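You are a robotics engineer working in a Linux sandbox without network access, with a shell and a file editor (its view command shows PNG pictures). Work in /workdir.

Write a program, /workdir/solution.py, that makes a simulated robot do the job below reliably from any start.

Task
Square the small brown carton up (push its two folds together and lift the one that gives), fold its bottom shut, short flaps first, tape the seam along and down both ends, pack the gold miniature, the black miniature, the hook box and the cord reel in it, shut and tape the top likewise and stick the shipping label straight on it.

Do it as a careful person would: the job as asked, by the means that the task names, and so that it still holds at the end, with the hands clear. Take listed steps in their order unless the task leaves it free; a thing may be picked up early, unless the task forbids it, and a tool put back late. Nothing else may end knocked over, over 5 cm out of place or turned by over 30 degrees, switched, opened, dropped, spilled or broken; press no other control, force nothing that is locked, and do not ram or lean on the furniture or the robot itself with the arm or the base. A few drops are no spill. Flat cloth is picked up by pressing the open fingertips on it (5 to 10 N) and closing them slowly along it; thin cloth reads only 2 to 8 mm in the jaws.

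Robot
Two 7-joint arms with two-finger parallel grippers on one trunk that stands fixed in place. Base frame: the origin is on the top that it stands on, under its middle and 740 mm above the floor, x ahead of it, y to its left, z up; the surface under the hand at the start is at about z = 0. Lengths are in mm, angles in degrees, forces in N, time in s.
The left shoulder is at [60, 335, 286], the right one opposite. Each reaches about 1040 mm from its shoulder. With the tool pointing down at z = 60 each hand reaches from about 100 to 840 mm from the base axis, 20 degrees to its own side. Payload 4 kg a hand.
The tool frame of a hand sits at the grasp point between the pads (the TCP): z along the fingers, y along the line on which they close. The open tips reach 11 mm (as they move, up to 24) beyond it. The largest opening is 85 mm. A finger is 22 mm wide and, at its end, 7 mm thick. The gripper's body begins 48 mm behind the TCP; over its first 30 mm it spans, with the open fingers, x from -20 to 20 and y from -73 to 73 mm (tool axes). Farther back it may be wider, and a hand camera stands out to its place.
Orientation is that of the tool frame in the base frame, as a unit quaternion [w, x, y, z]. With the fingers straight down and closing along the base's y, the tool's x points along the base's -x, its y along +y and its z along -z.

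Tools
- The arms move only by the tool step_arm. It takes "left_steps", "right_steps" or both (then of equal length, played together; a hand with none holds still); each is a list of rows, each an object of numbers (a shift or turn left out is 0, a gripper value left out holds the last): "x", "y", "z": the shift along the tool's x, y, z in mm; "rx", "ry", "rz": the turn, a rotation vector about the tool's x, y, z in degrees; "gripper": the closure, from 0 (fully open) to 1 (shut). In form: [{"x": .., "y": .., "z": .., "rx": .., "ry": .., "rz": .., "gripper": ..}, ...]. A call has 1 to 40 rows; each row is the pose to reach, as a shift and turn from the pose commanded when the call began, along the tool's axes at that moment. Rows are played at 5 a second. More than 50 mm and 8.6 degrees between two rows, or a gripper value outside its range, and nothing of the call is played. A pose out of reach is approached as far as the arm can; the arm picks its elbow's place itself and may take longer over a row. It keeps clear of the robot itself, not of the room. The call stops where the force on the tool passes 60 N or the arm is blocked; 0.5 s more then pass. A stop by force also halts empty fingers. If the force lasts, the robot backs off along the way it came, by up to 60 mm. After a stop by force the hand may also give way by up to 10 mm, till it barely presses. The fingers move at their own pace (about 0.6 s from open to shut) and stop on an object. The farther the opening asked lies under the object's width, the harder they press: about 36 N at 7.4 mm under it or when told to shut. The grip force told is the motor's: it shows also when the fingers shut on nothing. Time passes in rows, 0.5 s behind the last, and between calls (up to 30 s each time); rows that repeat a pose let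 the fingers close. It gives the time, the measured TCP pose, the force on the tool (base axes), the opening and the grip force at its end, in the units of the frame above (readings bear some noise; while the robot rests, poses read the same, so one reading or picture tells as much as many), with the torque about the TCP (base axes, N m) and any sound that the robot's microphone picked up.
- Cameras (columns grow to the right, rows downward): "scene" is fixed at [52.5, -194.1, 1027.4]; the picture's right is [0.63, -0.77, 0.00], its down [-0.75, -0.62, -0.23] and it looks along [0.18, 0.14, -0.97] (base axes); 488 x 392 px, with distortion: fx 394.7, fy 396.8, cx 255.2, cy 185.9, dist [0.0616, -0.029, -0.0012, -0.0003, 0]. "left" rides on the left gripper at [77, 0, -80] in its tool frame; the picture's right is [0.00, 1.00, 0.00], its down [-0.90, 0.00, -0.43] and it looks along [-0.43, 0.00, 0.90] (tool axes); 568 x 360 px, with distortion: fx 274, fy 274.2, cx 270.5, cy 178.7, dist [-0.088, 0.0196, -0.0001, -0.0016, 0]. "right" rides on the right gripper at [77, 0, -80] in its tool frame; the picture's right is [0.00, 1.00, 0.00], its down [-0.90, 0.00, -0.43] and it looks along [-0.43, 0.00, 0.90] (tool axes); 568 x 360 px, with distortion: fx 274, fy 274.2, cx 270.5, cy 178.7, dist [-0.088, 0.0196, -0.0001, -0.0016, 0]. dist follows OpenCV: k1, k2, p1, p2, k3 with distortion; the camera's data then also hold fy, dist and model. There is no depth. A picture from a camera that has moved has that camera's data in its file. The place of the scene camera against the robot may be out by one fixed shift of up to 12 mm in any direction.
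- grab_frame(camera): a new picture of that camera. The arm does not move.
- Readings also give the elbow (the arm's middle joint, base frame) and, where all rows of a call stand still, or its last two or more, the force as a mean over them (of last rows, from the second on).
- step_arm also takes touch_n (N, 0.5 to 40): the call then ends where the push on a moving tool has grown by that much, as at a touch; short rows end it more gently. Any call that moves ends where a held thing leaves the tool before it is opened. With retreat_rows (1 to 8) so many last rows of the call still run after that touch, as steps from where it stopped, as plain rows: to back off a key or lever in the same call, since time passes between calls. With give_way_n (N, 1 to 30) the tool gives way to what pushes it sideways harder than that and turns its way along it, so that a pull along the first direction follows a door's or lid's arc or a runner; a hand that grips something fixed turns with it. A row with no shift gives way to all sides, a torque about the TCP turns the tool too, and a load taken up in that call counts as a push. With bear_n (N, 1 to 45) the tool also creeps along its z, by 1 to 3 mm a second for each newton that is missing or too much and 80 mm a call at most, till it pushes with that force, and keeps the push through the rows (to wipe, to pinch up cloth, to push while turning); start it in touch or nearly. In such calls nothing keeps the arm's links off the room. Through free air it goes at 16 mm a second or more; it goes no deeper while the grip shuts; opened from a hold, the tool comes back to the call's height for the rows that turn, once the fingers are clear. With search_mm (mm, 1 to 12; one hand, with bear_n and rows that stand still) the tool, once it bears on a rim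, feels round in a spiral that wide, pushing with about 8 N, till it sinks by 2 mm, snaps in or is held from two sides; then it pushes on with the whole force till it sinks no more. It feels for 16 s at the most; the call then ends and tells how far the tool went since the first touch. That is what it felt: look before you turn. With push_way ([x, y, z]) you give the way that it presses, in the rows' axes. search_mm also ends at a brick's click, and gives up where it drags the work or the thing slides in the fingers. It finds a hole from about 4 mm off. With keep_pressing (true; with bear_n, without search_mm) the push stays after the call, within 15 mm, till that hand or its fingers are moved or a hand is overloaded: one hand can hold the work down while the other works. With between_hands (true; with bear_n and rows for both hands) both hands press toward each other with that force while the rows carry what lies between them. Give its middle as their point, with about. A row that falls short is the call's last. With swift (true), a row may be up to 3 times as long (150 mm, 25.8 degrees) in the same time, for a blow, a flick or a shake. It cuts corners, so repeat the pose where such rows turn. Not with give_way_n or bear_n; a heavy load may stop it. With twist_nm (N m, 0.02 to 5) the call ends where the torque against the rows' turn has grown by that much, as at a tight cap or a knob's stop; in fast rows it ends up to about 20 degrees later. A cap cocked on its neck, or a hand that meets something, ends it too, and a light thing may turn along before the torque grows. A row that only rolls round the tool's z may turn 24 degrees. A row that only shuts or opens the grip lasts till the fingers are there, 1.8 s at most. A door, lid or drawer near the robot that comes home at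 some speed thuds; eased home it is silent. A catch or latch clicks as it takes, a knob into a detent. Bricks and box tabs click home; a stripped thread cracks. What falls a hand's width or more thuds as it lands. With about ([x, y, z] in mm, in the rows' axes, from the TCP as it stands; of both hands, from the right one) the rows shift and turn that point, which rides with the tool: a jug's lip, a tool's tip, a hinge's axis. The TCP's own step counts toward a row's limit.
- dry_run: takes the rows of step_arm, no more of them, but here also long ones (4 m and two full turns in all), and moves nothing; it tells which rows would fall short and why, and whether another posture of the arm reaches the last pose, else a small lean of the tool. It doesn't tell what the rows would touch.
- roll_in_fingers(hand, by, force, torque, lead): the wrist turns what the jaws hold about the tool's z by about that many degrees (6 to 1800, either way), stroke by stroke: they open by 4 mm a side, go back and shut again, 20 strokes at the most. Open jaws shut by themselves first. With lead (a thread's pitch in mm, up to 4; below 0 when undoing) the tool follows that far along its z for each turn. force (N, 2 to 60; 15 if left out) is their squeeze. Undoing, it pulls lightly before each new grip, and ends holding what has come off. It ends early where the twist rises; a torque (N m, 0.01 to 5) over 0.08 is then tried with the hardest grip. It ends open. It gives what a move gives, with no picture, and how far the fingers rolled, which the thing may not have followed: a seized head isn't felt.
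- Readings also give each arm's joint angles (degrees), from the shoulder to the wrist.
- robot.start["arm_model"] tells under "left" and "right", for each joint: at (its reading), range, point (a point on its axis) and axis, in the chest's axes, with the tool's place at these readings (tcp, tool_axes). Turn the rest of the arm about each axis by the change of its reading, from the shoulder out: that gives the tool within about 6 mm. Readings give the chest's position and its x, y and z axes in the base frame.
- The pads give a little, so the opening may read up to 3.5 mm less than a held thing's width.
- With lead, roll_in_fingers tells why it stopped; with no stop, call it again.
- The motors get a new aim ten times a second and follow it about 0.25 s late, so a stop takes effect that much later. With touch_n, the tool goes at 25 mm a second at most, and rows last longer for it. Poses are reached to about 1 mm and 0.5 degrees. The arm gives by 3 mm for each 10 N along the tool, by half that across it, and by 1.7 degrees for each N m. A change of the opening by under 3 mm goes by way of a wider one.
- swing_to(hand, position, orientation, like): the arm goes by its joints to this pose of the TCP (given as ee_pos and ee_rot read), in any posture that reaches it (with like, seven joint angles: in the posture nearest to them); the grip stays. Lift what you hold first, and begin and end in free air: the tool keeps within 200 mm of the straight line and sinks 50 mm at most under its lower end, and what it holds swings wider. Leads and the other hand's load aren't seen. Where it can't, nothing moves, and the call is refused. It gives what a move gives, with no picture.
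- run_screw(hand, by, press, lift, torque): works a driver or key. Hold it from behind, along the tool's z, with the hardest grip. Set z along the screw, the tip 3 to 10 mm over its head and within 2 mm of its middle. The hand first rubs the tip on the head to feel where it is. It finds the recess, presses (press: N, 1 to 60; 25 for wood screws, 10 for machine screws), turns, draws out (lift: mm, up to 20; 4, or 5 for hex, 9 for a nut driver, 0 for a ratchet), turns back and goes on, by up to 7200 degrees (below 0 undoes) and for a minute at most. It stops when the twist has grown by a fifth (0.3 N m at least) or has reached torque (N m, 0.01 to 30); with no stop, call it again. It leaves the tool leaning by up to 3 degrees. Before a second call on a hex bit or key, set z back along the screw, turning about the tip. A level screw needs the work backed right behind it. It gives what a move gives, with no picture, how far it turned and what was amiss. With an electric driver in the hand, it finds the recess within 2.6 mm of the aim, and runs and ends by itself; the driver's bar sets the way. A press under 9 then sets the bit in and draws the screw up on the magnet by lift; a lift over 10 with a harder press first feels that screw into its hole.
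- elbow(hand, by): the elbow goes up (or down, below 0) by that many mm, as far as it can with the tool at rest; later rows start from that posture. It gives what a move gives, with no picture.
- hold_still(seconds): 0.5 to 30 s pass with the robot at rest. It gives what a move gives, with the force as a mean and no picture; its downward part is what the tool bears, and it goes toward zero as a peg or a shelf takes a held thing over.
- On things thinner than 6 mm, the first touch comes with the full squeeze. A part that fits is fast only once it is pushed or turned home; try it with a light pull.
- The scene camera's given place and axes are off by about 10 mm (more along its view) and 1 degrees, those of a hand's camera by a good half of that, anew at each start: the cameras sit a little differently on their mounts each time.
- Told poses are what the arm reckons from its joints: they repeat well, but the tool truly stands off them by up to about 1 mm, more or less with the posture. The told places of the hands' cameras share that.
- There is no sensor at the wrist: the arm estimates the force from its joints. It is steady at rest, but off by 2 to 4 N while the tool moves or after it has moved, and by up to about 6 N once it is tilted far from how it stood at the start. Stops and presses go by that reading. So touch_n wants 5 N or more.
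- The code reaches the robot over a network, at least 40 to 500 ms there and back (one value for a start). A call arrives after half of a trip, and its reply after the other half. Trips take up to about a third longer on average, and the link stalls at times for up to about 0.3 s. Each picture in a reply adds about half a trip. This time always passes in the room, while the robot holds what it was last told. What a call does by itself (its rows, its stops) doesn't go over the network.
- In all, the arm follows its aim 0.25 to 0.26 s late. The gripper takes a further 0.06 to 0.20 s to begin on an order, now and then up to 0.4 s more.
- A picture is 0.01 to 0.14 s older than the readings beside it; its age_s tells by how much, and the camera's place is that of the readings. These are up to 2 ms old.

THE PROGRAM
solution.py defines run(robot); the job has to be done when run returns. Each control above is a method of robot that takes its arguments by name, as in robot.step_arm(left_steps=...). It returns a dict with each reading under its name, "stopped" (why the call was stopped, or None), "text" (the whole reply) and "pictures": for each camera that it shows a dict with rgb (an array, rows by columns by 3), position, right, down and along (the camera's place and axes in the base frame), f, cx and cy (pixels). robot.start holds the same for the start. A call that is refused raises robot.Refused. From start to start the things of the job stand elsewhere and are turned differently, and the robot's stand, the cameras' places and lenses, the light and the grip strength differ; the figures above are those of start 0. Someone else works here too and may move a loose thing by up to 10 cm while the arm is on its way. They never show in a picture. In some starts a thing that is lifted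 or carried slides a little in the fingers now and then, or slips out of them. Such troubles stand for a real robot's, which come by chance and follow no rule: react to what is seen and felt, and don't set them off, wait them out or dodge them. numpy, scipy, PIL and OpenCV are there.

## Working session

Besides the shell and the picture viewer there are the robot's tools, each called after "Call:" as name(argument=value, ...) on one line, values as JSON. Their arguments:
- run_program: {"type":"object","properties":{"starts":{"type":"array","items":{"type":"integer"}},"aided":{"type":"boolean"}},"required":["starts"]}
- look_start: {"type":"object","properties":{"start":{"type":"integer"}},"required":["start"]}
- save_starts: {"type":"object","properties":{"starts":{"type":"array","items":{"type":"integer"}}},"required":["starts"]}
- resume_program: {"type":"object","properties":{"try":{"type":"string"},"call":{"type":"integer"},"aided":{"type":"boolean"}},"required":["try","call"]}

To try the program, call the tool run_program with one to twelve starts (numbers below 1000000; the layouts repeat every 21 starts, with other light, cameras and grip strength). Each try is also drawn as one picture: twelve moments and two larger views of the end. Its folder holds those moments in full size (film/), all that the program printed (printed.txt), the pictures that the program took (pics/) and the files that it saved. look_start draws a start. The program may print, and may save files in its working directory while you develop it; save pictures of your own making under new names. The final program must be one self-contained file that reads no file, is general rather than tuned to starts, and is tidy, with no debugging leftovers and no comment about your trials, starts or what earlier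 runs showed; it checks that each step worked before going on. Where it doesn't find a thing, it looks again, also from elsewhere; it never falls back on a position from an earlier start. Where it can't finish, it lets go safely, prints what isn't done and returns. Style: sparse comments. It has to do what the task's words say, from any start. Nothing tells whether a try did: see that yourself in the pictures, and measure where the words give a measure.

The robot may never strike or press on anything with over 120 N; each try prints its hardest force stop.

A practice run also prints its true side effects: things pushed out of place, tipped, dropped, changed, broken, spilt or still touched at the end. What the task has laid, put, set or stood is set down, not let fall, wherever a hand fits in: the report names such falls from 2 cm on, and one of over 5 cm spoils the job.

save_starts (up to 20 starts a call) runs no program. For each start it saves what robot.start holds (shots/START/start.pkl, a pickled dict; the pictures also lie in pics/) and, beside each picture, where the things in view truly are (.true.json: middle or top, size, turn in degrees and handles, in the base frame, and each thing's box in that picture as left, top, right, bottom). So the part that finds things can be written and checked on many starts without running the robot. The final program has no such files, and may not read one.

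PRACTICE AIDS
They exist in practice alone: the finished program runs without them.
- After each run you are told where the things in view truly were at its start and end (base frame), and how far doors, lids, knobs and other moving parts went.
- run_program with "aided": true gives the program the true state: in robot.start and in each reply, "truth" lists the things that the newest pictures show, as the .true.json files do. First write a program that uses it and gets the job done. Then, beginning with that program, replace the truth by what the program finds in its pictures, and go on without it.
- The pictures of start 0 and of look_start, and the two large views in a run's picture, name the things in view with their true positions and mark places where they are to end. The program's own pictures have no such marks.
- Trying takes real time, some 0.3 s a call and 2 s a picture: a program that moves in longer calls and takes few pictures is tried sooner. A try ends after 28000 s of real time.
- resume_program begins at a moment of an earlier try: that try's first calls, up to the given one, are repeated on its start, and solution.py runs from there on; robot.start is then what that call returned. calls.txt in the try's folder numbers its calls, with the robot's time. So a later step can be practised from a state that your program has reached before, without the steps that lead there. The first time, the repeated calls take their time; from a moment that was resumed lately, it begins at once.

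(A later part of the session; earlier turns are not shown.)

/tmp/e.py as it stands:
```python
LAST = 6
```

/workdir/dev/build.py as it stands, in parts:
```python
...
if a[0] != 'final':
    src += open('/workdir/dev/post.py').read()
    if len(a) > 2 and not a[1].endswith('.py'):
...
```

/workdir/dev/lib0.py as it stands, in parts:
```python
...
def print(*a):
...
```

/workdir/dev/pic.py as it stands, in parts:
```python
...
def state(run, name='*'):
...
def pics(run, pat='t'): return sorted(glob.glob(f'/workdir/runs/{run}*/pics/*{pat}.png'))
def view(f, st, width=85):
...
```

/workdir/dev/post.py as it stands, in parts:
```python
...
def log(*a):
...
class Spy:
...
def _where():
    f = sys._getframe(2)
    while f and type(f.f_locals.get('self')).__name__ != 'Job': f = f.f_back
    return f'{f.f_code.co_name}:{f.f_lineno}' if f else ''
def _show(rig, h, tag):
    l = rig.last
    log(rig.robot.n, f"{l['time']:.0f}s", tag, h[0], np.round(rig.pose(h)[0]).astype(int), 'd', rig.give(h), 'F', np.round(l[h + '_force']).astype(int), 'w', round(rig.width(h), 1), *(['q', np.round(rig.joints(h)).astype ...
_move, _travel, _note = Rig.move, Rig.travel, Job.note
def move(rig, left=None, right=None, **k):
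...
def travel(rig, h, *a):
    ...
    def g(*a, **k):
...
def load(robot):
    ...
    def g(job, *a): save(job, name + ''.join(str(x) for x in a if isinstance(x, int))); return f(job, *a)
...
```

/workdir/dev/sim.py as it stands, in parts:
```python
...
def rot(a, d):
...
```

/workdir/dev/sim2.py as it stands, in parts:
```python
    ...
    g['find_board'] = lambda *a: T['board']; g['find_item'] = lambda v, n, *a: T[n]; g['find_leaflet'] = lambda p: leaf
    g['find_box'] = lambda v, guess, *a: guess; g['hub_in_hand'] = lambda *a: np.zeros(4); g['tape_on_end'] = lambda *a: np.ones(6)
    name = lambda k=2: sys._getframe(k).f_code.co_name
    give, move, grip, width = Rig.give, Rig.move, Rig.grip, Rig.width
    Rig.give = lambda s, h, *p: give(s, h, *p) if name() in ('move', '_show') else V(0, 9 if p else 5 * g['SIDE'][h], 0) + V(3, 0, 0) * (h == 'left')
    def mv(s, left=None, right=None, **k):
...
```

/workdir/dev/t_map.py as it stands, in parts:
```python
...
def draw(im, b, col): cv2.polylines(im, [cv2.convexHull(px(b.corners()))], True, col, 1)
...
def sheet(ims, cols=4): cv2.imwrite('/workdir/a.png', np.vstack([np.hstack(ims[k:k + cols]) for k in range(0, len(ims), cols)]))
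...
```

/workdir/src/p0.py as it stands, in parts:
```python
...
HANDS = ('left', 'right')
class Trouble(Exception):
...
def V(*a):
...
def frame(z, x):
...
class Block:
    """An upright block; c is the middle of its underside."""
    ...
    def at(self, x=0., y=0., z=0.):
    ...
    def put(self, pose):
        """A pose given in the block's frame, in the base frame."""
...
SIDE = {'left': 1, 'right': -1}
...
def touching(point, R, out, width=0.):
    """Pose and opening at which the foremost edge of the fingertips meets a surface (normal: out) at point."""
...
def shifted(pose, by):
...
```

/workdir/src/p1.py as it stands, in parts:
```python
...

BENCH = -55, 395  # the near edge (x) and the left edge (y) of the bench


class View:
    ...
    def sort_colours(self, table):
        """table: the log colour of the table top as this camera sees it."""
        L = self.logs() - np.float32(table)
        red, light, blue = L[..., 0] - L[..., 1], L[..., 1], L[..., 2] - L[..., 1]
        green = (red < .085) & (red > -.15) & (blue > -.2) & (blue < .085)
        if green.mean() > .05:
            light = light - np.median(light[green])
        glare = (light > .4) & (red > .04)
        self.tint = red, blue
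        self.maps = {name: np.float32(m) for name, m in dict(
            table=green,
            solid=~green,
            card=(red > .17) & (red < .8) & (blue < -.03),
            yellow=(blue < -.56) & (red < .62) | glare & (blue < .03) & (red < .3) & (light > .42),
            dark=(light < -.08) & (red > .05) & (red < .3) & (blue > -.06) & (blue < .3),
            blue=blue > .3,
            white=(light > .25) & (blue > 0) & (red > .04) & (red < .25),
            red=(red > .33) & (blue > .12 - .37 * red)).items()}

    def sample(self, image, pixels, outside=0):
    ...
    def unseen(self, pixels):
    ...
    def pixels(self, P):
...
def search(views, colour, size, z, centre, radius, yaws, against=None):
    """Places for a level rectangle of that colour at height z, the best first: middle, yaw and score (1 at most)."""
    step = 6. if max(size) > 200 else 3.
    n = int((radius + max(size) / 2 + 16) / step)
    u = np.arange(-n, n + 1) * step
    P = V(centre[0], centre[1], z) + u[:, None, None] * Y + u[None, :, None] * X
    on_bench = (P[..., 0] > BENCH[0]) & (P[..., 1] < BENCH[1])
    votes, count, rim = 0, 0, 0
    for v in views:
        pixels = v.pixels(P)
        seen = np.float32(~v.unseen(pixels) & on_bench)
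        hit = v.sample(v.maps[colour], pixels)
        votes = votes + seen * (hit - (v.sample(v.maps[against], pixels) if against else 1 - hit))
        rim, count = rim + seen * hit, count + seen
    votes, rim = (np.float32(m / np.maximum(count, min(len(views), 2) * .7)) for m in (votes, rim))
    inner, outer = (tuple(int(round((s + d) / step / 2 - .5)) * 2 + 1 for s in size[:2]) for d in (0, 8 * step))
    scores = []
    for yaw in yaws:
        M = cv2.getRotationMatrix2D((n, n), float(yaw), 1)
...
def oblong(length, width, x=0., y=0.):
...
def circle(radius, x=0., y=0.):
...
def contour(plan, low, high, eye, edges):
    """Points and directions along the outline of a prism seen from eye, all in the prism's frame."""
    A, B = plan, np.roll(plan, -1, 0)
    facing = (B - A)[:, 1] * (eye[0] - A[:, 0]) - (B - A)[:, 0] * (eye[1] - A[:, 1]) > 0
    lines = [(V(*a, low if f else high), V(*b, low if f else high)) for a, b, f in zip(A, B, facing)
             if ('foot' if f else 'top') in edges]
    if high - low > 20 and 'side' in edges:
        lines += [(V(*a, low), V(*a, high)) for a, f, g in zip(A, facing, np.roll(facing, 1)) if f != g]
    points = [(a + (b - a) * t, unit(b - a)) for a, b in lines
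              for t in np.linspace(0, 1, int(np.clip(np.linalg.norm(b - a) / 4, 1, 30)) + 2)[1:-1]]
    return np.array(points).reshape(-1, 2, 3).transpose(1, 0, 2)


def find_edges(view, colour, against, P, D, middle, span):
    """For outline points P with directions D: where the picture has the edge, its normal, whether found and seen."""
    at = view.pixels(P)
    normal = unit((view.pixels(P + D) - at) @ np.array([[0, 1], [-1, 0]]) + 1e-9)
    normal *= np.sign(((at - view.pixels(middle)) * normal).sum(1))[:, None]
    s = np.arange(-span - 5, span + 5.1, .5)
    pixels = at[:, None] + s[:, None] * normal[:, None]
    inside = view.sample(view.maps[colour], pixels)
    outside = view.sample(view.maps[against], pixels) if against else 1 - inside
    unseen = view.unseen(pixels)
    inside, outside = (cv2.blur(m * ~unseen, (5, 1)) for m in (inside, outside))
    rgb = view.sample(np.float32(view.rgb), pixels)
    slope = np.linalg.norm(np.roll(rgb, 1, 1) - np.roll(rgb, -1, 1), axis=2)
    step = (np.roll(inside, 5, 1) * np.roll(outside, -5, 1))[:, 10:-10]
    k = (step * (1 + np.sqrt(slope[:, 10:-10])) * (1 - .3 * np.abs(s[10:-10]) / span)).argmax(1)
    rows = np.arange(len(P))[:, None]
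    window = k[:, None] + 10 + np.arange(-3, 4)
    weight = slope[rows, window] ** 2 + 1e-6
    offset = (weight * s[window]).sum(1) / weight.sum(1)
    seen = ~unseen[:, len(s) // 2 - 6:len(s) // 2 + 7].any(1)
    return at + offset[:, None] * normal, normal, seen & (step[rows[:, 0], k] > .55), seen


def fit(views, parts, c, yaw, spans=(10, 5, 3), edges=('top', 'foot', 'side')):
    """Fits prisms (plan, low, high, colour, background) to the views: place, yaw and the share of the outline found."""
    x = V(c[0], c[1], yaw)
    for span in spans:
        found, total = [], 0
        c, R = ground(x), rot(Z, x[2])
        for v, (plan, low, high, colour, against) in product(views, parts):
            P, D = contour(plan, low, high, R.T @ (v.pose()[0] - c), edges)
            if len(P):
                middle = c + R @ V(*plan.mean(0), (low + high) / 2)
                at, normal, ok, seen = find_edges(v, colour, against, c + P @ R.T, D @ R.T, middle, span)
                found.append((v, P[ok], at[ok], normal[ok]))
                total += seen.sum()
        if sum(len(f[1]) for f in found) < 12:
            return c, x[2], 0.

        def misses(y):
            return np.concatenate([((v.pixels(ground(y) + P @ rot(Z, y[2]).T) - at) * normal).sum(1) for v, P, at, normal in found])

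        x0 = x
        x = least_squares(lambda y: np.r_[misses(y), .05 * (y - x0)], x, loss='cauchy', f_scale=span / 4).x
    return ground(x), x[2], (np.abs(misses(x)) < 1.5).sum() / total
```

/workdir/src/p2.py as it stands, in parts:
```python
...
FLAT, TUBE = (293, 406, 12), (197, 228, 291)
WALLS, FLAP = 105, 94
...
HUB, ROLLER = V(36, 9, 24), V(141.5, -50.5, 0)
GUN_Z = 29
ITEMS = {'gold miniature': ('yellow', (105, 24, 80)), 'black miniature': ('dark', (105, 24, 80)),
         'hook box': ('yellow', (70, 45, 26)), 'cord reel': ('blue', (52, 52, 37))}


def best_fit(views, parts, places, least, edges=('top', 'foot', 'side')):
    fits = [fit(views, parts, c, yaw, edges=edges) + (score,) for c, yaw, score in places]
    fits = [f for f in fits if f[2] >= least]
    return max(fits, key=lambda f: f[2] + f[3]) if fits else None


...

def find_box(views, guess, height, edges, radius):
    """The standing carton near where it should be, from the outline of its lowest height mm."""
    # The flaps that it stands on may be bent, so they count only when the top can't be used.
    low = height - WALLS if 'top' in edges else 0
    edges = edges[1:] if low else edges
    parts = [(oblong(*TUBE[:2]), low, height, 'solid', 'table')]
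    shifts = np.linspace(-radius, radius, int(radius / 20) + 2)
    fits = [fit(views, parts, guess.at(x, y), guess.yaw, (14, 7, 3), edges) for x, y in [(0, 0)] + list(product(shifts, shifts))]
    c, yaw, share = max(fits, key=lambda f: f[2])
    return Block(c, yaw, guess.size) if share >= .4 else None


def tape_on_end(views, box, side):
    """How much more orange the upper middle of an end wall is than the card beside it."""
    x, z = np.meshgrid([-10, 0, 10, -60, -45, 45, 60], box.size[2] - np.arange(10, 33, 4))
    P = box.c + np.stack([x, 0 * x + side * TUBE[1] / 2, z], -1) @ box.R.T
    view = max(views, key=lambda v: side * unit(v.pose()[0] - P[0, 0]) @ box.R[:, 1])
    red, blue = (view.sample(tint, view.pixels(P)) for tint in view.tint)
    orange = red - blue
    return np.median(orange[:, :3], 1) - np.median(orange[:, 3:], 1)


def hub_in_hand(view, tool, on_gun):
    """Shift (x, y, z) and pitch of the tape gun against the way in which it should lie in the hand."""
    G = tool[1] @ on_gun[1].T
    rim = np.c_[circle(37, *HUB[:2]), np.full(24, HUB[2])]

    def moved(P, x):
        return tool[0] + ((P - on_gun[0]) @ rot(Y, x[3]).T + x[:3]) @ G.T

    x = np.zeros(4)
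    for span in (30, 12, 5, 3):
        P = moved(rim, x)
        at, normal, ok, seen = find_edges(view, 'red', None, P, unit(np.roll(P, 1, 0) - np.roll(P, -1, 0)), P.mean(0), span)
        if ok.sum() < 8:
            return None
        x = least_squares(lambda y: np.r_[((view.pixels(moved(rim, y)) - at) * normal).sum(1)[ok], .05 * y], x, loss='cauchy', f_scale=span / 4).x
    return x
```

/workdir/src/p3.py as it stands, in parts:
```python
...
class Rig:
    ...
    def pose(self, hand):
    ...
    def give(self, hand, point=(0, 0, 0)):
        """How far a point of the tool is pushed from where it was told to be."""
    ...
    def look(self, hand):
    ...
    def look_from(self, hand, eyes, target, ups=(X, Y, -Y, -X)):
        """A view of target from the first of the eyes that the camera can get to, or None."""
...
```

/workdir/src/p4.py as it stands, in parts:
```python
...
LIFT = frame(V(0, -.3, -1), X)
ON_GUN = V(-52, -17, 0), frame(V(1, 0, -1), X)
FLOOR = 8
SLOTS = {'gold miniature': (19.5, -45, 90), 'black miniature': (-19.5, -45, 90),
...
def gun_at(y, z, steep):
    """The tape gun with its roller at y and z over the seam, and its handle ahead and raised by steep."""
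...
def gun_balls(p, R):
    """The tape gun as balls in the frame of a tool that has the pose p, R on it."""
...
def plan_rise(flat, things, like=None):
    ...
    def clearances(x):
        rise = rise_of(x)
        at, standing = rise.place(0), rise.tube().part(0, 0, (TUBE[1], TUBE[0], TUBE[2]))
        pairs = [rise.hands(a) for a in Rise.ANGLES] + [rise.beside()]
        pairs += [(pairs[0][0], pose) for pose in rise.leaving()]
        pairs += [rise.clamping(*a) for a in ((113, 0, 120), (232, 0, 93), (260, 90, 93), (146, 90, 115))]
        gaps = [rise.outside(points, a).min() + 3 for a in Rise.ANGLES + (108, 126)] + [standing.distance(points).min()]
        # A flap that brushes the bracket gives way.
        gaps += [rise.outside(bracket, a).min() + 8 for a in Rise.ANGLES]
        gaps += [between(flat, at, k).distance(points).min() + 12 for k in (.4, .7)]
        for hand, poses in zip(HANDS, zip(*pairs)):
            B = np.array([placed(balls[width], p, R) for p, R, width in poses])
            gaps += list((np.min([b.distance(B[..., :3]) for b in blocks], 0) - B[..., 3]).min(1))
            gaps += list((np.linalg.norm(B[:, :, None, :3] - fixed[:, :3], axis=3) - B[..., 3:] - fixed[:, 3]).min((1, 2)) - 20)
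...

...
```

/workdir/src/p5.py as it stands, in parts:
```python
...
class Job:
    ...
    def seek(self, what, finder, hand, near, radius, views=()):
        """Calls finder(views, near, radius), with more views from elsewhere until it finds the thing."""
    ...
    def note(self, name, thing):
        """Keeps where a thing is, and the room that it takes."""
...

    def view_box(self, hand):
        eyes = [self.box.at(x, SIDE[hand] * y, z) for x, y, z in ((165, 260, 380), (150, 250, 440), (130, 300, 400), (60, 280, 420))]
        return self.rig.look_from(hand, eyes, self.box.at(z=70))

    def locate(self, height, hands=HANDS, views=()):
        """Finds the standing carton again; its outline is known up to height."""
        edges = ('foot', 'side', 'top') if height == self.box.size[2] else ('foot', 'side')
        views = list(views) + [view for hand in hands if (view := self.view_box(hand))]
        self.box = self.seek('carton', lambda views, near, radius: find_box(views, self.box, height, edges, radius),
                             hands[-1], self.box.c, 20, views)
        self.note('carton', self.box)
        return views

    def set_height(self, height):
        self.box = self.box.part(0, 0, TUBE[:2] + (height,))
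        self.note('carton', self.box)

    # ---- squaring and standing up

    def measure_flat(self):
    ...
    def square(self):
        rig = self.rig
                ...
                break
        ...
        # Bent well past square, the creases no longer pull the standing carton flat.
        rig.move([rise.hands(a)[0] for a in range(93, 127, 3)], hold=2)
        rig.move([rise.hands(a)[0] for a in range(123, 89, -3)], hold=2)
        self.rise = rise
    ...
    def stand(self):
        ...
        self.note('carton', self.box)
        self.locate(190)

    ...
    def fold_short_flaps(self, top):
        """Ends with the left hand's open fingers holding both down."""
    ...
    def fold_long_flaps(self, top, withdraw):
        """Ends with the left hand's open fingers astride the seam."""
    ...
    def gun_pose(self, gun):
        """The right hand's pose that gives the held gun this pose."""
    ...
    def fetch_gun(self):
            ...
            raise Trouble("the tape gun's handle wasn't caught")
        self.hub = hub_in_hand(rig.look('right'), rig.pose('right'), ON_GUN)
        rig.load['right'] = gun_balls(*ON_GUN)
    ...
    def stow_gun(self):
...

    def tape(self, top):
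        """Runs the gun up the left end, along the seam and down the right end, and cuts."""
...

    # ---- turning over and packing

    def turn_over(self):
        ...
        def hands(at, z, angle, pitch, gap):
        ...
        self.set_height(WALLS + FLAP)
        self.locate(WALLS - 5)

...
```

```bash
cd /workdir && awk '/== tape/{on=1} on' runs/039_start8/log.txt | cut -c1-200 | head -60
```

```text
== tape
 605.6 move r p [335.5  19.9 398.2] d [ 0.5 -0.1 -1.8] F [-1.1  0.9 -5. ] w 21.8 q [ 25  24 -44  66  17  96 -66]  
 608.8 swing r p [247.   69.9 331.6] d [0. 0. 0.] F [-2.2 -0.1 -4.7] w 21.8 q [ 22  41 -41  69 -16  97 -56]  
 610.3 move l p [ 245.3 -151.9  118.1] d [0.6 0.7 2.3] F [-2.6  2.5 13. ] w 85.5 q [ 82  30   6 116  54  15 -84]  
 610.3 move r p [246.1  44.7 249.1] d [-0.4 -0.  -0.2] F [-1.4  0.  -4. ] w 21.8 q [ 18  44 -40  81 -14  85 -48]  
 611.5 move r p [245.8  34.  249.2] d [-0.5  0.3 -0.1] F [-1.5  1.  -3. ] w 21.8 q [ 17  43 -40  83 -14  85 -47]  
 613.3 move r p [246.2  25.6 249.9] d [0.  1.9 0.6] F [-2.3  4.5 -4.1] w 21.8 q [ 15  42 -40  85 -14  84 -45]  
 615.6 move r p [246.3  26.1 299. ] d [0.1 0.4 0.7] F [-1.9  3.1 -2.9] w 21.8 q [ 15  39 -41  80 -16  91 -48]  
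 619.6 move r p [245.5 -22.6 312.1] d [0.1 0.4 3.9] F [-0.7  2.5  6.5] w 21.8 q [  7  34 -42  87 -18  91 -41]  
   T bB=90 bT=90 bW=91 body [147.0, -100.0, 52.0] yaw 89.0 tilt 90 fB=90 fT=90 lB=90 lT=90 lW=89 rT=90
 621.3 move l p [ 144.1 -162.1  187.2] d [-0.6  0.5 -2.6] F [-0.1 -1.7  1.2] w 85.1 q [ 89  22  -5 111  44  34 -83]  
   T bT=90 body [147.0, -100.0, 52.0] yaw 89.0 tilt 90 fB=90 fT=90 lB=90 lT=90 lW=89 rB=90 rT=90 rW=89
 623.8 move l p [161.4 106.8 225. ] d [ -3.3 -20.6  -4.8] F [-2.4 -2.1  1.8] w 85.1 q [ 72 -19 -12 145  26  33 -59]  
   T bT=90 bW=91 body [147.0, -100.0, 52.0] yaw 89.0 tilt 90 fB=90 fT=90 lT=90 rB=90 rT=90 rW=89
 632.4 move r p [ 239.4 -322.6  262.2] d [-0.7 -0.4  0.2] F [-2.6 -1.3  3.9] w 21.8 q [-52  41 -43 106  -7  98  25]  
 633.1 move r p [ 239.4 -322.4  262.4] d [-0.7 -0.2  0.4] F [-2.2 -1.5  3.9] w 21.8 q [-52  41 -43 106  -7  98  25]  
   T bT=90 body [147.0, -100.0, 52.0] yaw 89.0 tilt 90 fT=90 lT=90 lW=89 rB=90 rT=90 rW=89
 638.4 swing l p [189.3 -44.1 221.2] d [0. 0. 0.] F [-1.6 -0.3  1. ] w 85.1 q [  64    8   -1  118  -11   40 -148]  
 640.2 move l p [188.9 -43.9 141.1] d [-0.1  0.2 -0. ] F [-0.4 -0.3  3.9] w 0.0 q [  62   17   -4  126  -16   22 -142]  
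 642.1 move l p [188.7 -44.9 129.8] d [-0.3 -0.8  6.7] F [-2.4  3.5 18.2] w 0.0 q [  62   19   -4  127  -16   20 -141]  
 648.5 move r p [ 237.6 -395.9  198.1] d [-1.2 -0.1 -1.6] F [-2.1 -3.8 -1.3] w 21.8 q [-60  60 -40  99   2 102  41]  
 650.5 move r p [ 237.5 -397.5  186.7] d [-1.4 -5.7  2. ] F [ -1.3 -17.3   7.3] w 21.8 q [-59  62 -39  98   2 102  42]  
 652.6 move r p [ 237.4 -394.1  150. ] d [-1.5 -2.3 -0.7] F [ -2.8 -10.7  -0.1] w 21.8 q [-58  66 -38  98   5  98  42]  
   T bB=90 bT=90 bW=91 body [148.0, -100.0, 52.0] yaw 89.0 tilt 90 fB=90 fT=90 lT=90 rB=90 rT=90 rW=89
 655.0 move r p [ 238.9 -321.8  221.7] d [-1.2 -0.6 -1.1] F [-1.2 -5.  -2.8] w 22.6 q [-45  39 -40 109  -2  90  18]  
 656.4 move r p [ 239.2 -299.8  234.5] d [-1.3 -1.2 -0.3] F [-1.9 -6.5 -2.7] w 22.6 q [-40  34 -39 110  -4  90  10]  
 659.1 move r p [ 237.7 -397.9  264. ] d [-1.1 -0.3 -1.5] F [-1.5 -0.1 -3.4] w 22.6 q [-55  40 -39 100   1 104  28]  
 660.7 move l p [218.2  56.6 243. ] d [-0.8  0.7 -0.1] F [-0.5 -2.1  1.8] w 85.1 q [  53   -4    3  126  -15   45 -130]  
== stow
 663.8 swing r p [ 250.  -450.3  330.5] d [0. 0. 0.] F [ 0.3  0.  -3.9] w 21.8 q [-32 -11   0 112   0  80  33]  
 672.4 swing r p [  79.3 -501.9  188.9] d [0. 0. 0.] F [ 0.5 -0.7 -2.4] w 21.8 q [-162   21  -32  134  -22   63  150]  
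 674.1 move r p [  80.  -502.3   49.1] d [0.3 0.2 0.1] F [ 1.1 -0.7 -2.7] w 21.8 q [-155   50  -26  138  -19   32  156]  
 675.9 move r p [  80.6 -502.4   29.6] d [0.9 0.1 0.6] F [ 1.7 -0.7 -2.1] w 21.8 q [-155   54  -25  138  -18   28  157]  
 677.6 move r p [  80.6 -502.3   29.6] d [0.9 0.2 0.6] F [ 0.9 -0.8  1.7] w 55.9 q [-155   54  -25  138  -18   28  157]  
 679.6 move r p [  79.9 -502.5  189.1] d [ 0.2 -0.   0.1] F [ 1.4 -0.2  1.4] w 55.9 q [-162   22  -33  134  -22   63  150]  
 686.6 swing r p [ 249.5 -449.8  330.5] d [0. 0. 0.] F [-0.3 -0.4 -0.1] w 55.9 q [-32 -12   1 112   0  79  32]  
 688.0 swing l p [244.   45.4 207.7] d [0. 0. 0.] F [-0.7  2.3  1.1] w 85.1 q [  55    8    1  118   -4   49 -141]  
 695.6 swing r p [ 243.8 -246.4  208.3] d [0. 0. 0.] F [-0.3  0.1 -0.2] w 55.9 q [  12   -9   -3  135   -7   52 -101]  
```

```bash
cd /workdir && cat > /tmp/t.py <<'E'
exec(open('/workdir/dev/pic.py').read())
st=state('053'); g=Block((130.7,-479.9,0),5.5,(1,1,1)); ims=[]
for n,z in (('150_right',55),('153_right',55),('155_right',55),('155_right',8)):
    v=view(pics('053',n)[0],st)
    x,y=np.meshgrid(np.arange(75,175,.25),np.arange(10,-90,-.25)); P=g.c+np.stack([x,y,0*x+z],-1)@g.R.T
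    im=v.sample(np.ascontiguousarray(v.rgb[...,::-1]),v.pixels(P)); im=np.uint8(255*(im/255.)**.6)
    for k in range(80,175,20): cv2.putText(im,str(k),(int((k-75)*4)-10,12),0,.4,(255,255,255)); im[14:22,int((k-75)*4)]=255
    for k in range(0,-90,-20): cv2.putText(im,str(k),(0,int((10-k)*4)),0,.4,(255,255,255)); im[int((10-k)*4),22:30]=255
    cv2.circle(im,(int((141.5-75)*4),int(60.5*4)),2,(0,0,255),-1); ims.append(im); print(n,(v.pose()[0]-g.c)@g.R)
sheet(ims,4,.85)
E
python3 /tmp/t.py
```

```text
150_right [-56.4 -21.2 297.5]
153_right [ 86.2 -12.8 399.7]
155_right [ 134.9 -121.4  371.7]
155_right [ 134.9 -121.4  371.7]
```

View /workdir/m0.png

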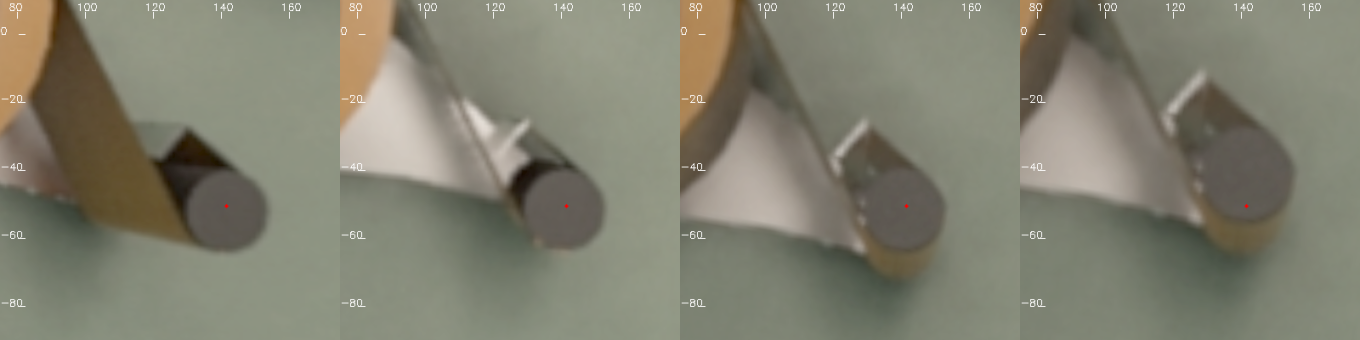

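```bash
cd /workdir && python3 - <<'E'
s=open('src/p1.py').read()
s=s.replace("""            P, D = contour(plan, low, high, R.T @ (v.pose()[0] - c), edges)
""","""            eye = v.pose()[0]
            P, D = contour(plan, low, high, R.T @ (eye - c), edges)
            if against == 'table':
                behind = eye + (c + P @ R.T - eye) * eye[2] / np.maximum(eye[2] - P[:, 2:], 1)
                P, D = (a[on_bench(behind)] for a in (P, D))
""")
s=s.replace("""    on_bench = (P[..., 0] > BENCH[0]) & (P[..., 1] < BENCH[1])
""","")
s=s.replace("~v.unseen(pixels) & on_bench)","~v.unseen(pixels) & on_bench(P))")
s=s.replace("""BENCH = -55, 395  # the near edge (x) and the left edge (y) of the bench
""","""def on_bench(P):
    return (P[..., 0] > -55) & (P[..., 1] < 395) & (P[..., 1] > -700)
""")
open('src/p1.py','w').write(s)
E
cat > /tmp/t.py <<'E'
exec(open('/workdir/dev/pic.py').read())
f0=fit
def fit(*a,**k):
    r=f0(*a,**k); Q.append(round(r[2],2)); return r
for run,ns,truth in (('053',['140_right','143_right'],(255.5,-98,-1)),('058',['201_left','204_right'],(255.5,-85.5,3)),('058',['201_left','204_right','207_right'],0),('058',['207_right'],0),('058',['209_right'],0)):
    st=state(run); vs=[view(pics(run,n)[0],st) for n in ns]; Q=[]
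    b=find_box(vs,Block((250,-98,0),-2,(197,228,199)),199,('foot','side','top'),20); print(ns,truth,b and (b.c,b.yaw),max(Q))
    if len(ns)==3 or run=='053':
        ims=globals().get('ims',[])
        for v in vs:
            P,D=contour(oblong(197,228),94,199,b.R.T@(v.pose()[0]-b.c),('side','top')); ims.append(draw(v,b.c+P@b.R.T))
sheet(ims,3,.8)
E
python3 /tmp/t.py
```

```text
['140_right', '143_right'] (255.5, -98, -1) (array([259.1, -94.9,   0. ]), -2.358077850674305) 0.46
['201_left', '204_right'] (255.5, -85.5, 3) (array([264.5, -87.3,   0. ]), -2.442956350970638) 0.45
['201_left', '204_right', '207_right'] 0 (array([256.6, -86.6,   0. ]), 2.9210887356706303) 0.4
['207_right'] 0 (array([256.2, -87.6,   0. ]), 3.0748727128605116) 0.62
['209_right'] 0 None 0.36
```

View /workdir/m0.png

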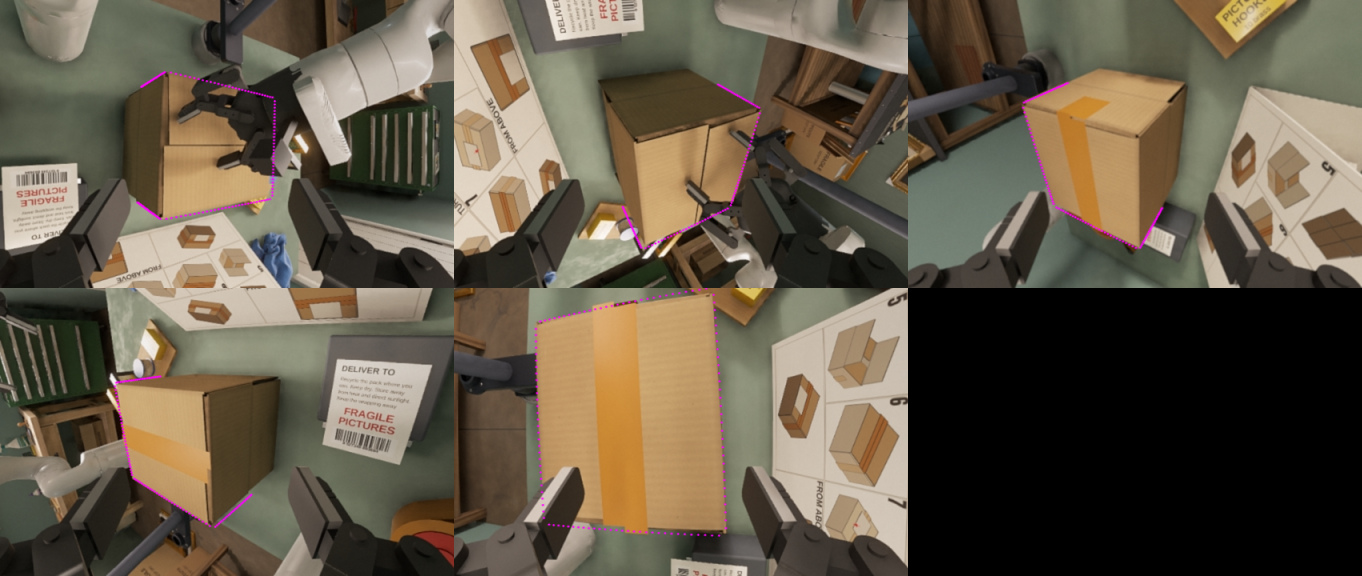

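```bash
cd /workdir && python3 - <<'E'
s=open('src/p1.py').read()
s=s.replace("""            eye = v.pose()[0]
            P, D = contour(plan, low, high, R.T @ (eye - c), edges)
            if against == 'table':
                behind = eye + (c + P @ R.T - eye) * eye[2] / np.maximum(eye[2] - P[:, 2:], 1)
                P, D = (a[on_bench(behind)] for a in (P, D))
""","""            P, D = contour(plan, low, high, R.T @ (v.pose()[0] - c), edges)
""")
s=s.replace("""    lines = [(V(*a, low if f else high), V(*b, low if f else high)) for a, b, f in zip(A, B, facing)
             if ('foot' if f else 'top') in edges]
    if high - low > 20 and 'side' in edges:
        lines += [(V(*a, low), V(*a, high)) for a, f, g in zip(A, facing, np.roll(facing, 1)) if f != g]
""","""    inner = 'inner' in edges
    lines = [(V(*a, low), V(*b, low)) for a, b, f in zip(A, B, facing) if f and 'foot' in edges]
    lines += [(V(*a, high), V(*b, high)) for a, b, f in zip(A, B, facing) if (inner or not f) and 'top' in edges]
    if high - low > 20:
        lines += [(V(*a, low), V(*a, high)) for a, f, g in zip(A, facing, np.roll(facing, 1)) if f != g or f and inner]
""")
s=s.replace("""    outside = view.sample(view.maps[against], pixels) if against else 1 - inside
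    unseen = view.unseen(pixels)
    inside, outside = (cv2.blur(m * ~unseen, (5, 1)) for m in (inside, outside))
    rgb = view.sample(np.float32(view.rgb), pixels)
""","""    rgb, unseen = view.sample(np.float32(view.rgb), pixels), view.unseen(pixels)
    if against == 'any':
        L = np.log(rgb + 4)
        outside = np.clip(np.linalg.norm(L - np.roll(L, 10, 1), axis=2) / .35, 0, 1)
    else:
        outside = view.sample(view.maps[against], pixels) if against else 1 - inside
    inside, outside = (cv2.blur(m * ~unseen, (5, 1)) for m in (inside, outside))
""")
s=s.replace("edges=('top', 'foot', 'side')","edges=('top', 'foot')").replace("            solid=~green,\n","")
open('src/p1.py','w').write(s)
s=open('src/p2.py').read()
s=s.replace("def best_fit(views, parts, places, least, edges=('top', 'foot', 'side')):\n    fits = [fit(views, parts, c, yaw, edges=edges)","def best_fit(views, parts, places, least):\n    fits = [fit(views, parts, c, yaw)")
a=s.index("def find_box"); b=s.index("def tape_on_end")
s=s[:a]+'''def find_box(views, guess, shut, radius):
    """The standing carton near where it should be. Flaps may be bent, so its walls count most."""
    top = guess.size[2]
    if shut:
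        low, high, edges = top - WALLS, top, ('inner', 'top') + ('foot',) * (top == WALLS)
    else:
        low, high, edges = 0, top - FLAP - 5, ('inner', 'foot')
    parts = [(oblong(*TUBE[:2]), low, high, 'card', 'any')]
    shifts = np.linspace(-radius, radius, int(radius / 20) + 2)
    fits = [fit(views, parts, guess.at(x, y), guess.yaw, (14, 7, 3), edges) for x, y in [(0, 0)] + list(product(shifts, shifts))]
    c, yaw, share = max(fits, key=lambda f: f[2])
    return Block(c, yaw, guess.size) if share >= .45 else None


'''+s[b:]
open('src/p2.py','w').write(s)
E
ls runs/050*/pics/*t.png | sed -n '17,24p' | xargs -n1 basename | tr '\n' ' '
cat > /tmp/t.py <<'E'
exec(open('/workdir/dev/pic.py').read())
f0=fit
def fit(*a,**k):
    r=f0(*a,**k); Q.append((round(float(r[2]),2),*np.r_[r[0][:2],r[1]].round().tolist())); return r
for run,ns,truth in (('053',['140_right','143_right'],(255.5,-98,-1)),('053',['140_right'],0),('053',['143_right'],0),('058',['201_left','204_right'],(255.5,-85.5,3)),('058',['201_left','204_right','207_right'],0),('058',['207_right'],0),('058',['209_right'],0),('050',[os.path.basename(f)[:-4] for f in pics('050') if 105<int(os.path.basename(f)[:3])<118],(244.5,-101,0))):
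    st=state(run); vs=[view(pics(run,n)[0],st) for n in ns]; Q=[]; t=time.time()
    b=find_box(vs,Block((250,-98,0),-2,(197,228,291 if run=='050' else 199)),run!='050',20); print(ns,truth,b and (b.c,round(b.yaw,1)),sorted(set(Q))[::-1][:3], round(time.time()-t,1))
E
python3 /tmp/t.py
```

```text
162_right.png 167_right.png 171_right.png 173_right.png 179_right.png 182_right.png 185_right.png Traceback (most recent call last):
  File "/tmp/t.py", line 7, in <module>
    b=find_box(vs,Block((250,-98,0),-2,(197,228,291 if run=='050' else 199)),run!='050',20); print(ns,truth,b and (b.c,round(b.yaw,1)),sorted(set(Q))[::-1][:3], round(time.time()-t,1))
  File "<string>", line 529, in find_box
TypeError: can't multiply sequence by non-int of type 'numpy.bool'
```

```bash
cd /workdir && sed -i "s/('inner', 'top') + ('foot',) \* (top == WALLS)/('inner', 'top', 'foot') if top == WALLS else ('inner', 'top')/" src/p2.py && python3 /tmp/t.py
```

```text
['140_right', '143_right'] (255.5, -98, -1) (array([255.1, -99.1,   0. ]), -1.1) [(0.54, 255.0, -99.0, -1.0), (0.53, 256.0, -93.0, -2.0), (0.51, 256.0, -93.0, -2.0)] 0.4
['140_right'] 0 (array([258.9, -93.6,   0. ]), -2.2) [(0.51, 259.0, -93.0, -2.0), (0.51, 259.0, -94.0, -2.0), (0.5, 259.0, -94.0, -2.0)] 0.3
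['143_right'] 0 (array([254.9, -92.7,   0. ]), -1.9) [(0.73, 255.0, -93.0, -2.0), (0.72, 255.0, -93.0, -2.0), (0.71, 255.0, -93.0, -2.0)] 0.3
['201_left', '204_right'] (255.5, -85.5, 3) (array([256.2, -89.8,   0. ]), 3.0) [(0.71, 256.0, -90.0, 3.0), (0.7, 256.0, -90.0, 3.0), (0.69, 256.0, -91.0, 3.0)] 0.5
['201_left', '204_right', '207_right'] 0 (array([255.9, -85.2,   0. ]), 2.9) [(0.67, 256.0, -85.0, 3.0), (0.66, 256.0, -82.0, 3.0), (0.66, 256.0, -89.0, 3.0)] 0.6
['207_right'] 0 (array([255.7, -82.2,   0. ]), 3.3) [(0.71, 256.0, -82.0, 3.0), (0.63, 256.0, -88.0, 3.0), (0.62, 256.0, -86.0, 3.0)] 0.2
['209_right'] 0 (array([256., -87.,   0.]), 3.7) [(0.85, 256.0, -87.0, 4.0), (0.84, 256.0, -87.0, 4.0), (0.83, 256.0, -87.0, 4.0)] 0.3
['109_left', '113_right'] (244.5, -101, 0) (array([ 243.7, -100.6,    0. ]), 0.5) [(0.59, 244.0, -101.0, 0.0), (0.57, 244.0, -101.0, 0.0), (0.56, 244.0, -100.0, 0.0)] 0.4
```

```bash
cd /workdir && python3 - <<'E'
s=open('src/p5.py').read()
a=s.index("    def view_box"); b=s.index("    def set_height")
s=s[:a]+'''    def view_box(self, hand):
        eyes = [self.box.at(x, SIDE[hand] * y, z) for x, y, z in ((165, 260, 380), (150, 250, 440), (130, 300, 400), (60, 280, 420))]
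        return self.rig.look_from(hand, eyes, self.box.at(z=70))

    def view_top(self):
        top = self.box.size[2]
        eyes = [self.box.at(x, y, top + z) for x, y, z in ((0, -230, 270), (0, -260, 250), (40, -290, 290), (70, -290, 230))]
        return self.rig.look_from('right', eyes, self.box.at(z=top - 40))

    def locate(self, shut, hands=HANDS):
        """Finds the standing carton again and returns the views of it."""
        views = [self.view_box(hand) for hand in hands] + [shut and self.view_top()]
        views = list(filter(None, views))
        self.box = self.seek('carton', lambda views, near, radius: find_box(views, self.box, shut, radius),
                             hands[-1], self.box.c, 20, views)
        self.note('carton', self.box)
        return views

'''+s[b:]
s=s.replace("self.locate(190)","self.locate(False)").replace("self.locate(WALLS - 5)","self.locate(False)")
a=s.index("    def tape(self"); b=s.index("    # ---- turning over")
s=s[:a]+'''    def follow_gun(self):
        """Allows for how the gun has slid in the fingers."""
        rig = self.rig
        now = hub_in_hand(rig.look('right'), rig.pose('right'))
        if now is not None and self.hub is not None:
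            slide = now - self.hub
            back = rot(Y, -slide[3])
            self.on_gun = ON_GUN[0] - back @ slide[:3], back @ ON_GUN[1]
            rig.load['right'] = gun_balls(*self.on_gun)

    def tape(self, top):
        """Runs the gun up the left end, along the seam and down the right end, and cuts."""
        rig, box = self.rig, self.box

        def gun(y, z, steep):
            return self.gun_pose(gun_at(y, top + z, steep))

        def press(y, z, steep, give):
            """Moves the roller in from y until the end wall pushes it back by give; returns its aim."""
            side = np.sign(y)
            for _ in range(8):
                rig.move(right=gun(y, z, steep), within=box, v=3, hold=2)
                missing = give - side * rig.give('right', (ROLLER - self.on_gun[0]) @ self.on_gun[1]) @ box.R[:, 1]
                if missing < .7:
                    return y
                y -= side * min(1.2 * missing, 5)
            raise Trouble("the tape gun didn't meet the carton")

        def holding(z):
            return touching(V(0, 80, top + z), frame(V(0, -.3, -1), Y), Z, 85)

        rig.travel('right', box.put(gun(TUBE[1] / 2 + 50, 30, 82)), -40 if top > 150 else -20)
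        self.follow_gun()
        astride = shifted(rig.aim['left'], -4 * Z)
        rig.move(astride, box.put(gun(TUBE[1] / 2 + 28, -52, 82)), v=20)
        start = press(TUBE[1] / 2 + 8, -52, 82, 9)
        end = start - TUBE[1]
        rig.move(right=[gun(start, -12, 82), gun(start + 2, -5, 82)], within=box, v=6)
        corner = [gun(start - 1 + 9 * np.cos(a), 9 * np.sin(a) - 2, 82) for a in np.radians([22, 45, 67, 90])]
        rig.move(right=corner + [gun(start - 14, 7, 80), gun(start - 29, 7, 78)], within=box, v=4, hold=1)
        rig.move([shifted(astride, box.R @ by) for by in (V(-20, 0, 40), V(-100, -10, 70), V(-120, 100, 90), V(-100, 230, 110))])
        rig.move(right=[gun(40, 7, 70), gun(-40, 7, 55), gun(end + 19, 7, 40)], within=box, v=8, hold=1)
        rig.travel('left', box.put(holding(90)))
        rig.move([holding(40), holding(10)], within=box, v=15)
        rig.move(holding(-8), within=box, v=4, hold=2)
        # A flap may overhang the wall, and the roller would wedge on it.
        corner = [gun(end - y, z, 20) for y, z in ((2, 9), (8, 7), (13, 3), (16, -4), (16, -18))]
        rig.move(right=[gun(end + 8, 8, 22)] + corner, within=box, v=4, w=4)
        end = press(end - 11, -22, 20, 5)
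        rig.move(right=gun(end, -58, 20), within=box, v=4, hold=1)
        rig.move(right=[gun(end - 1, -56, 50), gun(end - 3, -56, 58)], within=box, w=3.5, hold=2)
        rig.move(right=[gun(end - 33, -45, 58), gun(end - 53, 0, 60)], within=box, v=10)
        rig.move([holding(40), holding(130)], within=box)

    def seal(self, top):
        self.fold_long_flaps(top, self.fold_short_flaps(top))
        self.locate(True, ['right'])
        self.fetch_gun()
        self.tape(top)
        self.stow_gun()
        views = self.locate(True)
        self.tabs = [tape_on_end(views, self.box, s) for s in (1, -1)]

'''+s[b:]
s=s.replace("hub_in_hand(rig.look('right'), rig.pose('right'), ON_GUN)","hub_in_hand(rig.look('right'), rig.pose('right'))")
s=s.replace("range(93, 127, 3)","range(93, 130, 3)").replace("range(123, 89, -3)","range(126, 89, -3)")
open('src/p5.py','w').write(s)
s=open('src/p4.py').read()
s=s.replace("ON_GUN = V(-52, -17, 0), frame(V(1, 0, -1), X)\n","").replace("(108, 126)","(110, 129)")
open('src/p4.py','w').write(s)
s=open('src/p2.py').read()
s=s.replace("GUN_Z = 29\n","GUN_Z = 29\nON_GUN = V(-52, -17, 0), frame(V(1, 0, -1), X)\n")
s=s.replace("def hub_in_hand(view, tool, on_gun):","def hub_in_hand(view, tool):").replace("on_gun[","ON_GUN[").replace(".sum(1)[ok], .05 * y], x,",".sum(1)[ok], y * (.05, .05, 2, 1.5)], x,")
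open('src/p2.py','w').write(s)
s=open('dev/post.py').read()
s=s.replace("*(['q', np.round","*(['g', rig.give(h, (ROLLER - ON_GUN[0]) @ ON_GUN[1])] if 'tape' in tag and h == 'right' or 'press' in tag else []), *(['q', np.round")
s=s.replace("while f and type(f.f_locals.get('self')).__name__ != 'Job': f = f.f_back","while f and type(f.f_locals.get('self')).__name__ != 'Job': f = f.f_back")
open('dev/post.py','w').write(s)
E
sed -i "s/g\['find_box'\] = lambda v, guess, \*a: guess/g['find_box'] = lambda v, guess, *a: guess/; s/V(0, 9 if p else 5 \* g\['SIDE'\]\[h\], 0)/V(0, (9 if s.aim[h][0][1] > -150 else -9) if p else 5 * g['SIDE'][h], 0)/" dev/sim2.py
python3 dev/build.py dev; Q=1 python3 dev/sim2.py 12 | tail -3;  python3 dev/build.py dev 050 3 /tmp/e.py
```

```text
12 937s cpu 15  [146.1 -153. -9.3] [190. -140.7 -24.5] 14.8 hover_over_flat*1119*:r.self=5 fold_long_flaps1290:arms camera/knuckle=4 tape1383:r.q6=5 park*999*:r.q6=5
050_start12 call 85
```

Call:
resume_program(try="050_start12", call=85, aided=true)

```text
start 12: the program ran to its end; ended at 595 s after 161 calls; force stops 0; side effects: none; picture: runs/059_start12/film.png
truly, at the start (base frame, mm): gold miniature middle [250.0, 284.0, 51.0], turned 51.0 degrees; small brown carton inside top [70.0, -71.0, 99.0], turned -90.0 degrees; black miniature middle [300.0, 243.0, 51.0], turned 51.0 degrees; hook box middle [415.0, 150.0, 24.0], turned 51.0 degrees; cord reel middle [354.0, 200.0, 30.0], turned 51.0 degrees; shipping label middle [339.0, -346.0, 75.0], turned -90.0 degrees; carton leaflet middle [540.0, -166.0, 133.0], turned -90.0 degrees; order board middle [335.0, 215.0, 6.0], turned 51.0 degrees; label feeder middle [365.0, -346.0, 38.0], turned -90.0 degrees;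 small brown carton left top flap middle [210.0, -56.0, 9.0], turned to 0.0 degrees (shut 90.0, open 0.0); small brown carton front top flap middle [214.0, -71.0, 2.0], turned to 0.0 degrees (shut 90.0, open 0.0); blue team shirt middle [654.0, 220.0, 31.0], its own corners (two of the hem, then the upper outer ends) [[686.0, 232.0, 9.0], [660.0, 238.0, 1.0], [596.0, 307.0, 1.0], [681.0, 121.0, 2.0]], the middle of its top edge [610.0, 204.0, 2.0], 21% lying open; small brown carton back top flap middle [214.0, -261.0, 12.0], turned to 0.0 degrees (shut 90.0, open 0.0)
truly, at the end (base frame, mm): small brown carton middle [147.0, -100.0, 52.0], turned 88.0 degrees; gold miniature middle [262.0, -142.0, 47.0], turned 88.0 degrees; black miniature middle [223.0, -144.0, 47.0], turned 88.0 degrees; hook box middle [246.0, -48.0, 20.0], turned 88.0 degrees; cord reel middle [246.0, -48.0, 52.0], turned 20.0 degrees; shipping label middle [339.0, -346.0, 75.0], turned -90.0 degrees; small brown carton left top flap middle [241.0, -212.0, 147.0], turned to 0.1 degrees (shut 90.0, open 0.0); small brown carton right top flap middle [247.0, 12.0, 147.0], turned to 0.1 degrees (shut 90.0, open 0.0); small brown carton back top flap middle [340.0, -100.0, 151.0], turned to 1.0 degrees (shut 90.0, open 0.0); label feeder middle [365.0, -346.0, 38.0], turned -90.0 degrees; small brown carton left wall middle [241.0, -212.0, 52.0], turned to 88.0 degrees (shut 90.0, open 0.0); small brown carton right wall middle [247.0, 12.0, 52.0], turned to 88.0 degrees (shut 90.0, open 0.0); small brown carton front top flap middle [148.0, -100.0, 151.0], turned to 1.2 degrees (shut 90.0, open 0.0); order board middle [335.0, 215.0, 6.0], turned 51.0 degrees; small brown carton back wall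 middle [341.0, -100.0, 52.0], turned to 92.0 degrees (shut 90.0, open 0.0); carton leaflet middle [540.0, -166.0, 133.0], turned -90.0 degrees
truly, parts that move: small brown carton left top flap turns from 90 (shut) to 0 (open) degrees: 0 at the start, 0 to 0.2 on the way, 0.1 at the end; small brown carton front top flap turns from 90 (shut) to 0 (open) degrees: 0 at the start, 0 to 6.4 on the way, 1.2 at the end; small brown carton back top flap turns from 90 (shut) to 0 (open) degrees: 0 at the start, -0.2 to 2.9 on the way, 1 at the end; small brown carton right bottom flap turns from 90 (shut) to 0 (open) degrees: 0.7 at the start, 0.7 to 94.6 on the way, 89.9 at the end; small brown carton left bottom flap turns from 90 (shut) to 0 (open) degrees: 0.8 at the start, 0.8 to 94.2 on the way, 89.8 at the end; small brown carton front bottom flap turns from 90 (shut) to 0 (open) degrees: 1.2 at the start, -5.8 to 90.3 on the way, 90.1 at the end; small brown carton right wall turns from 90 (shut) to 0 (open) degrees: 86.9 at the start, 86.9 to 88 on the way, 88 at the end; small brown carton left wall turns from 90 (shut) to 0 (open) degrees: 86.9 at the start, 86.9 to 88 on the way, 88 at the end
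```

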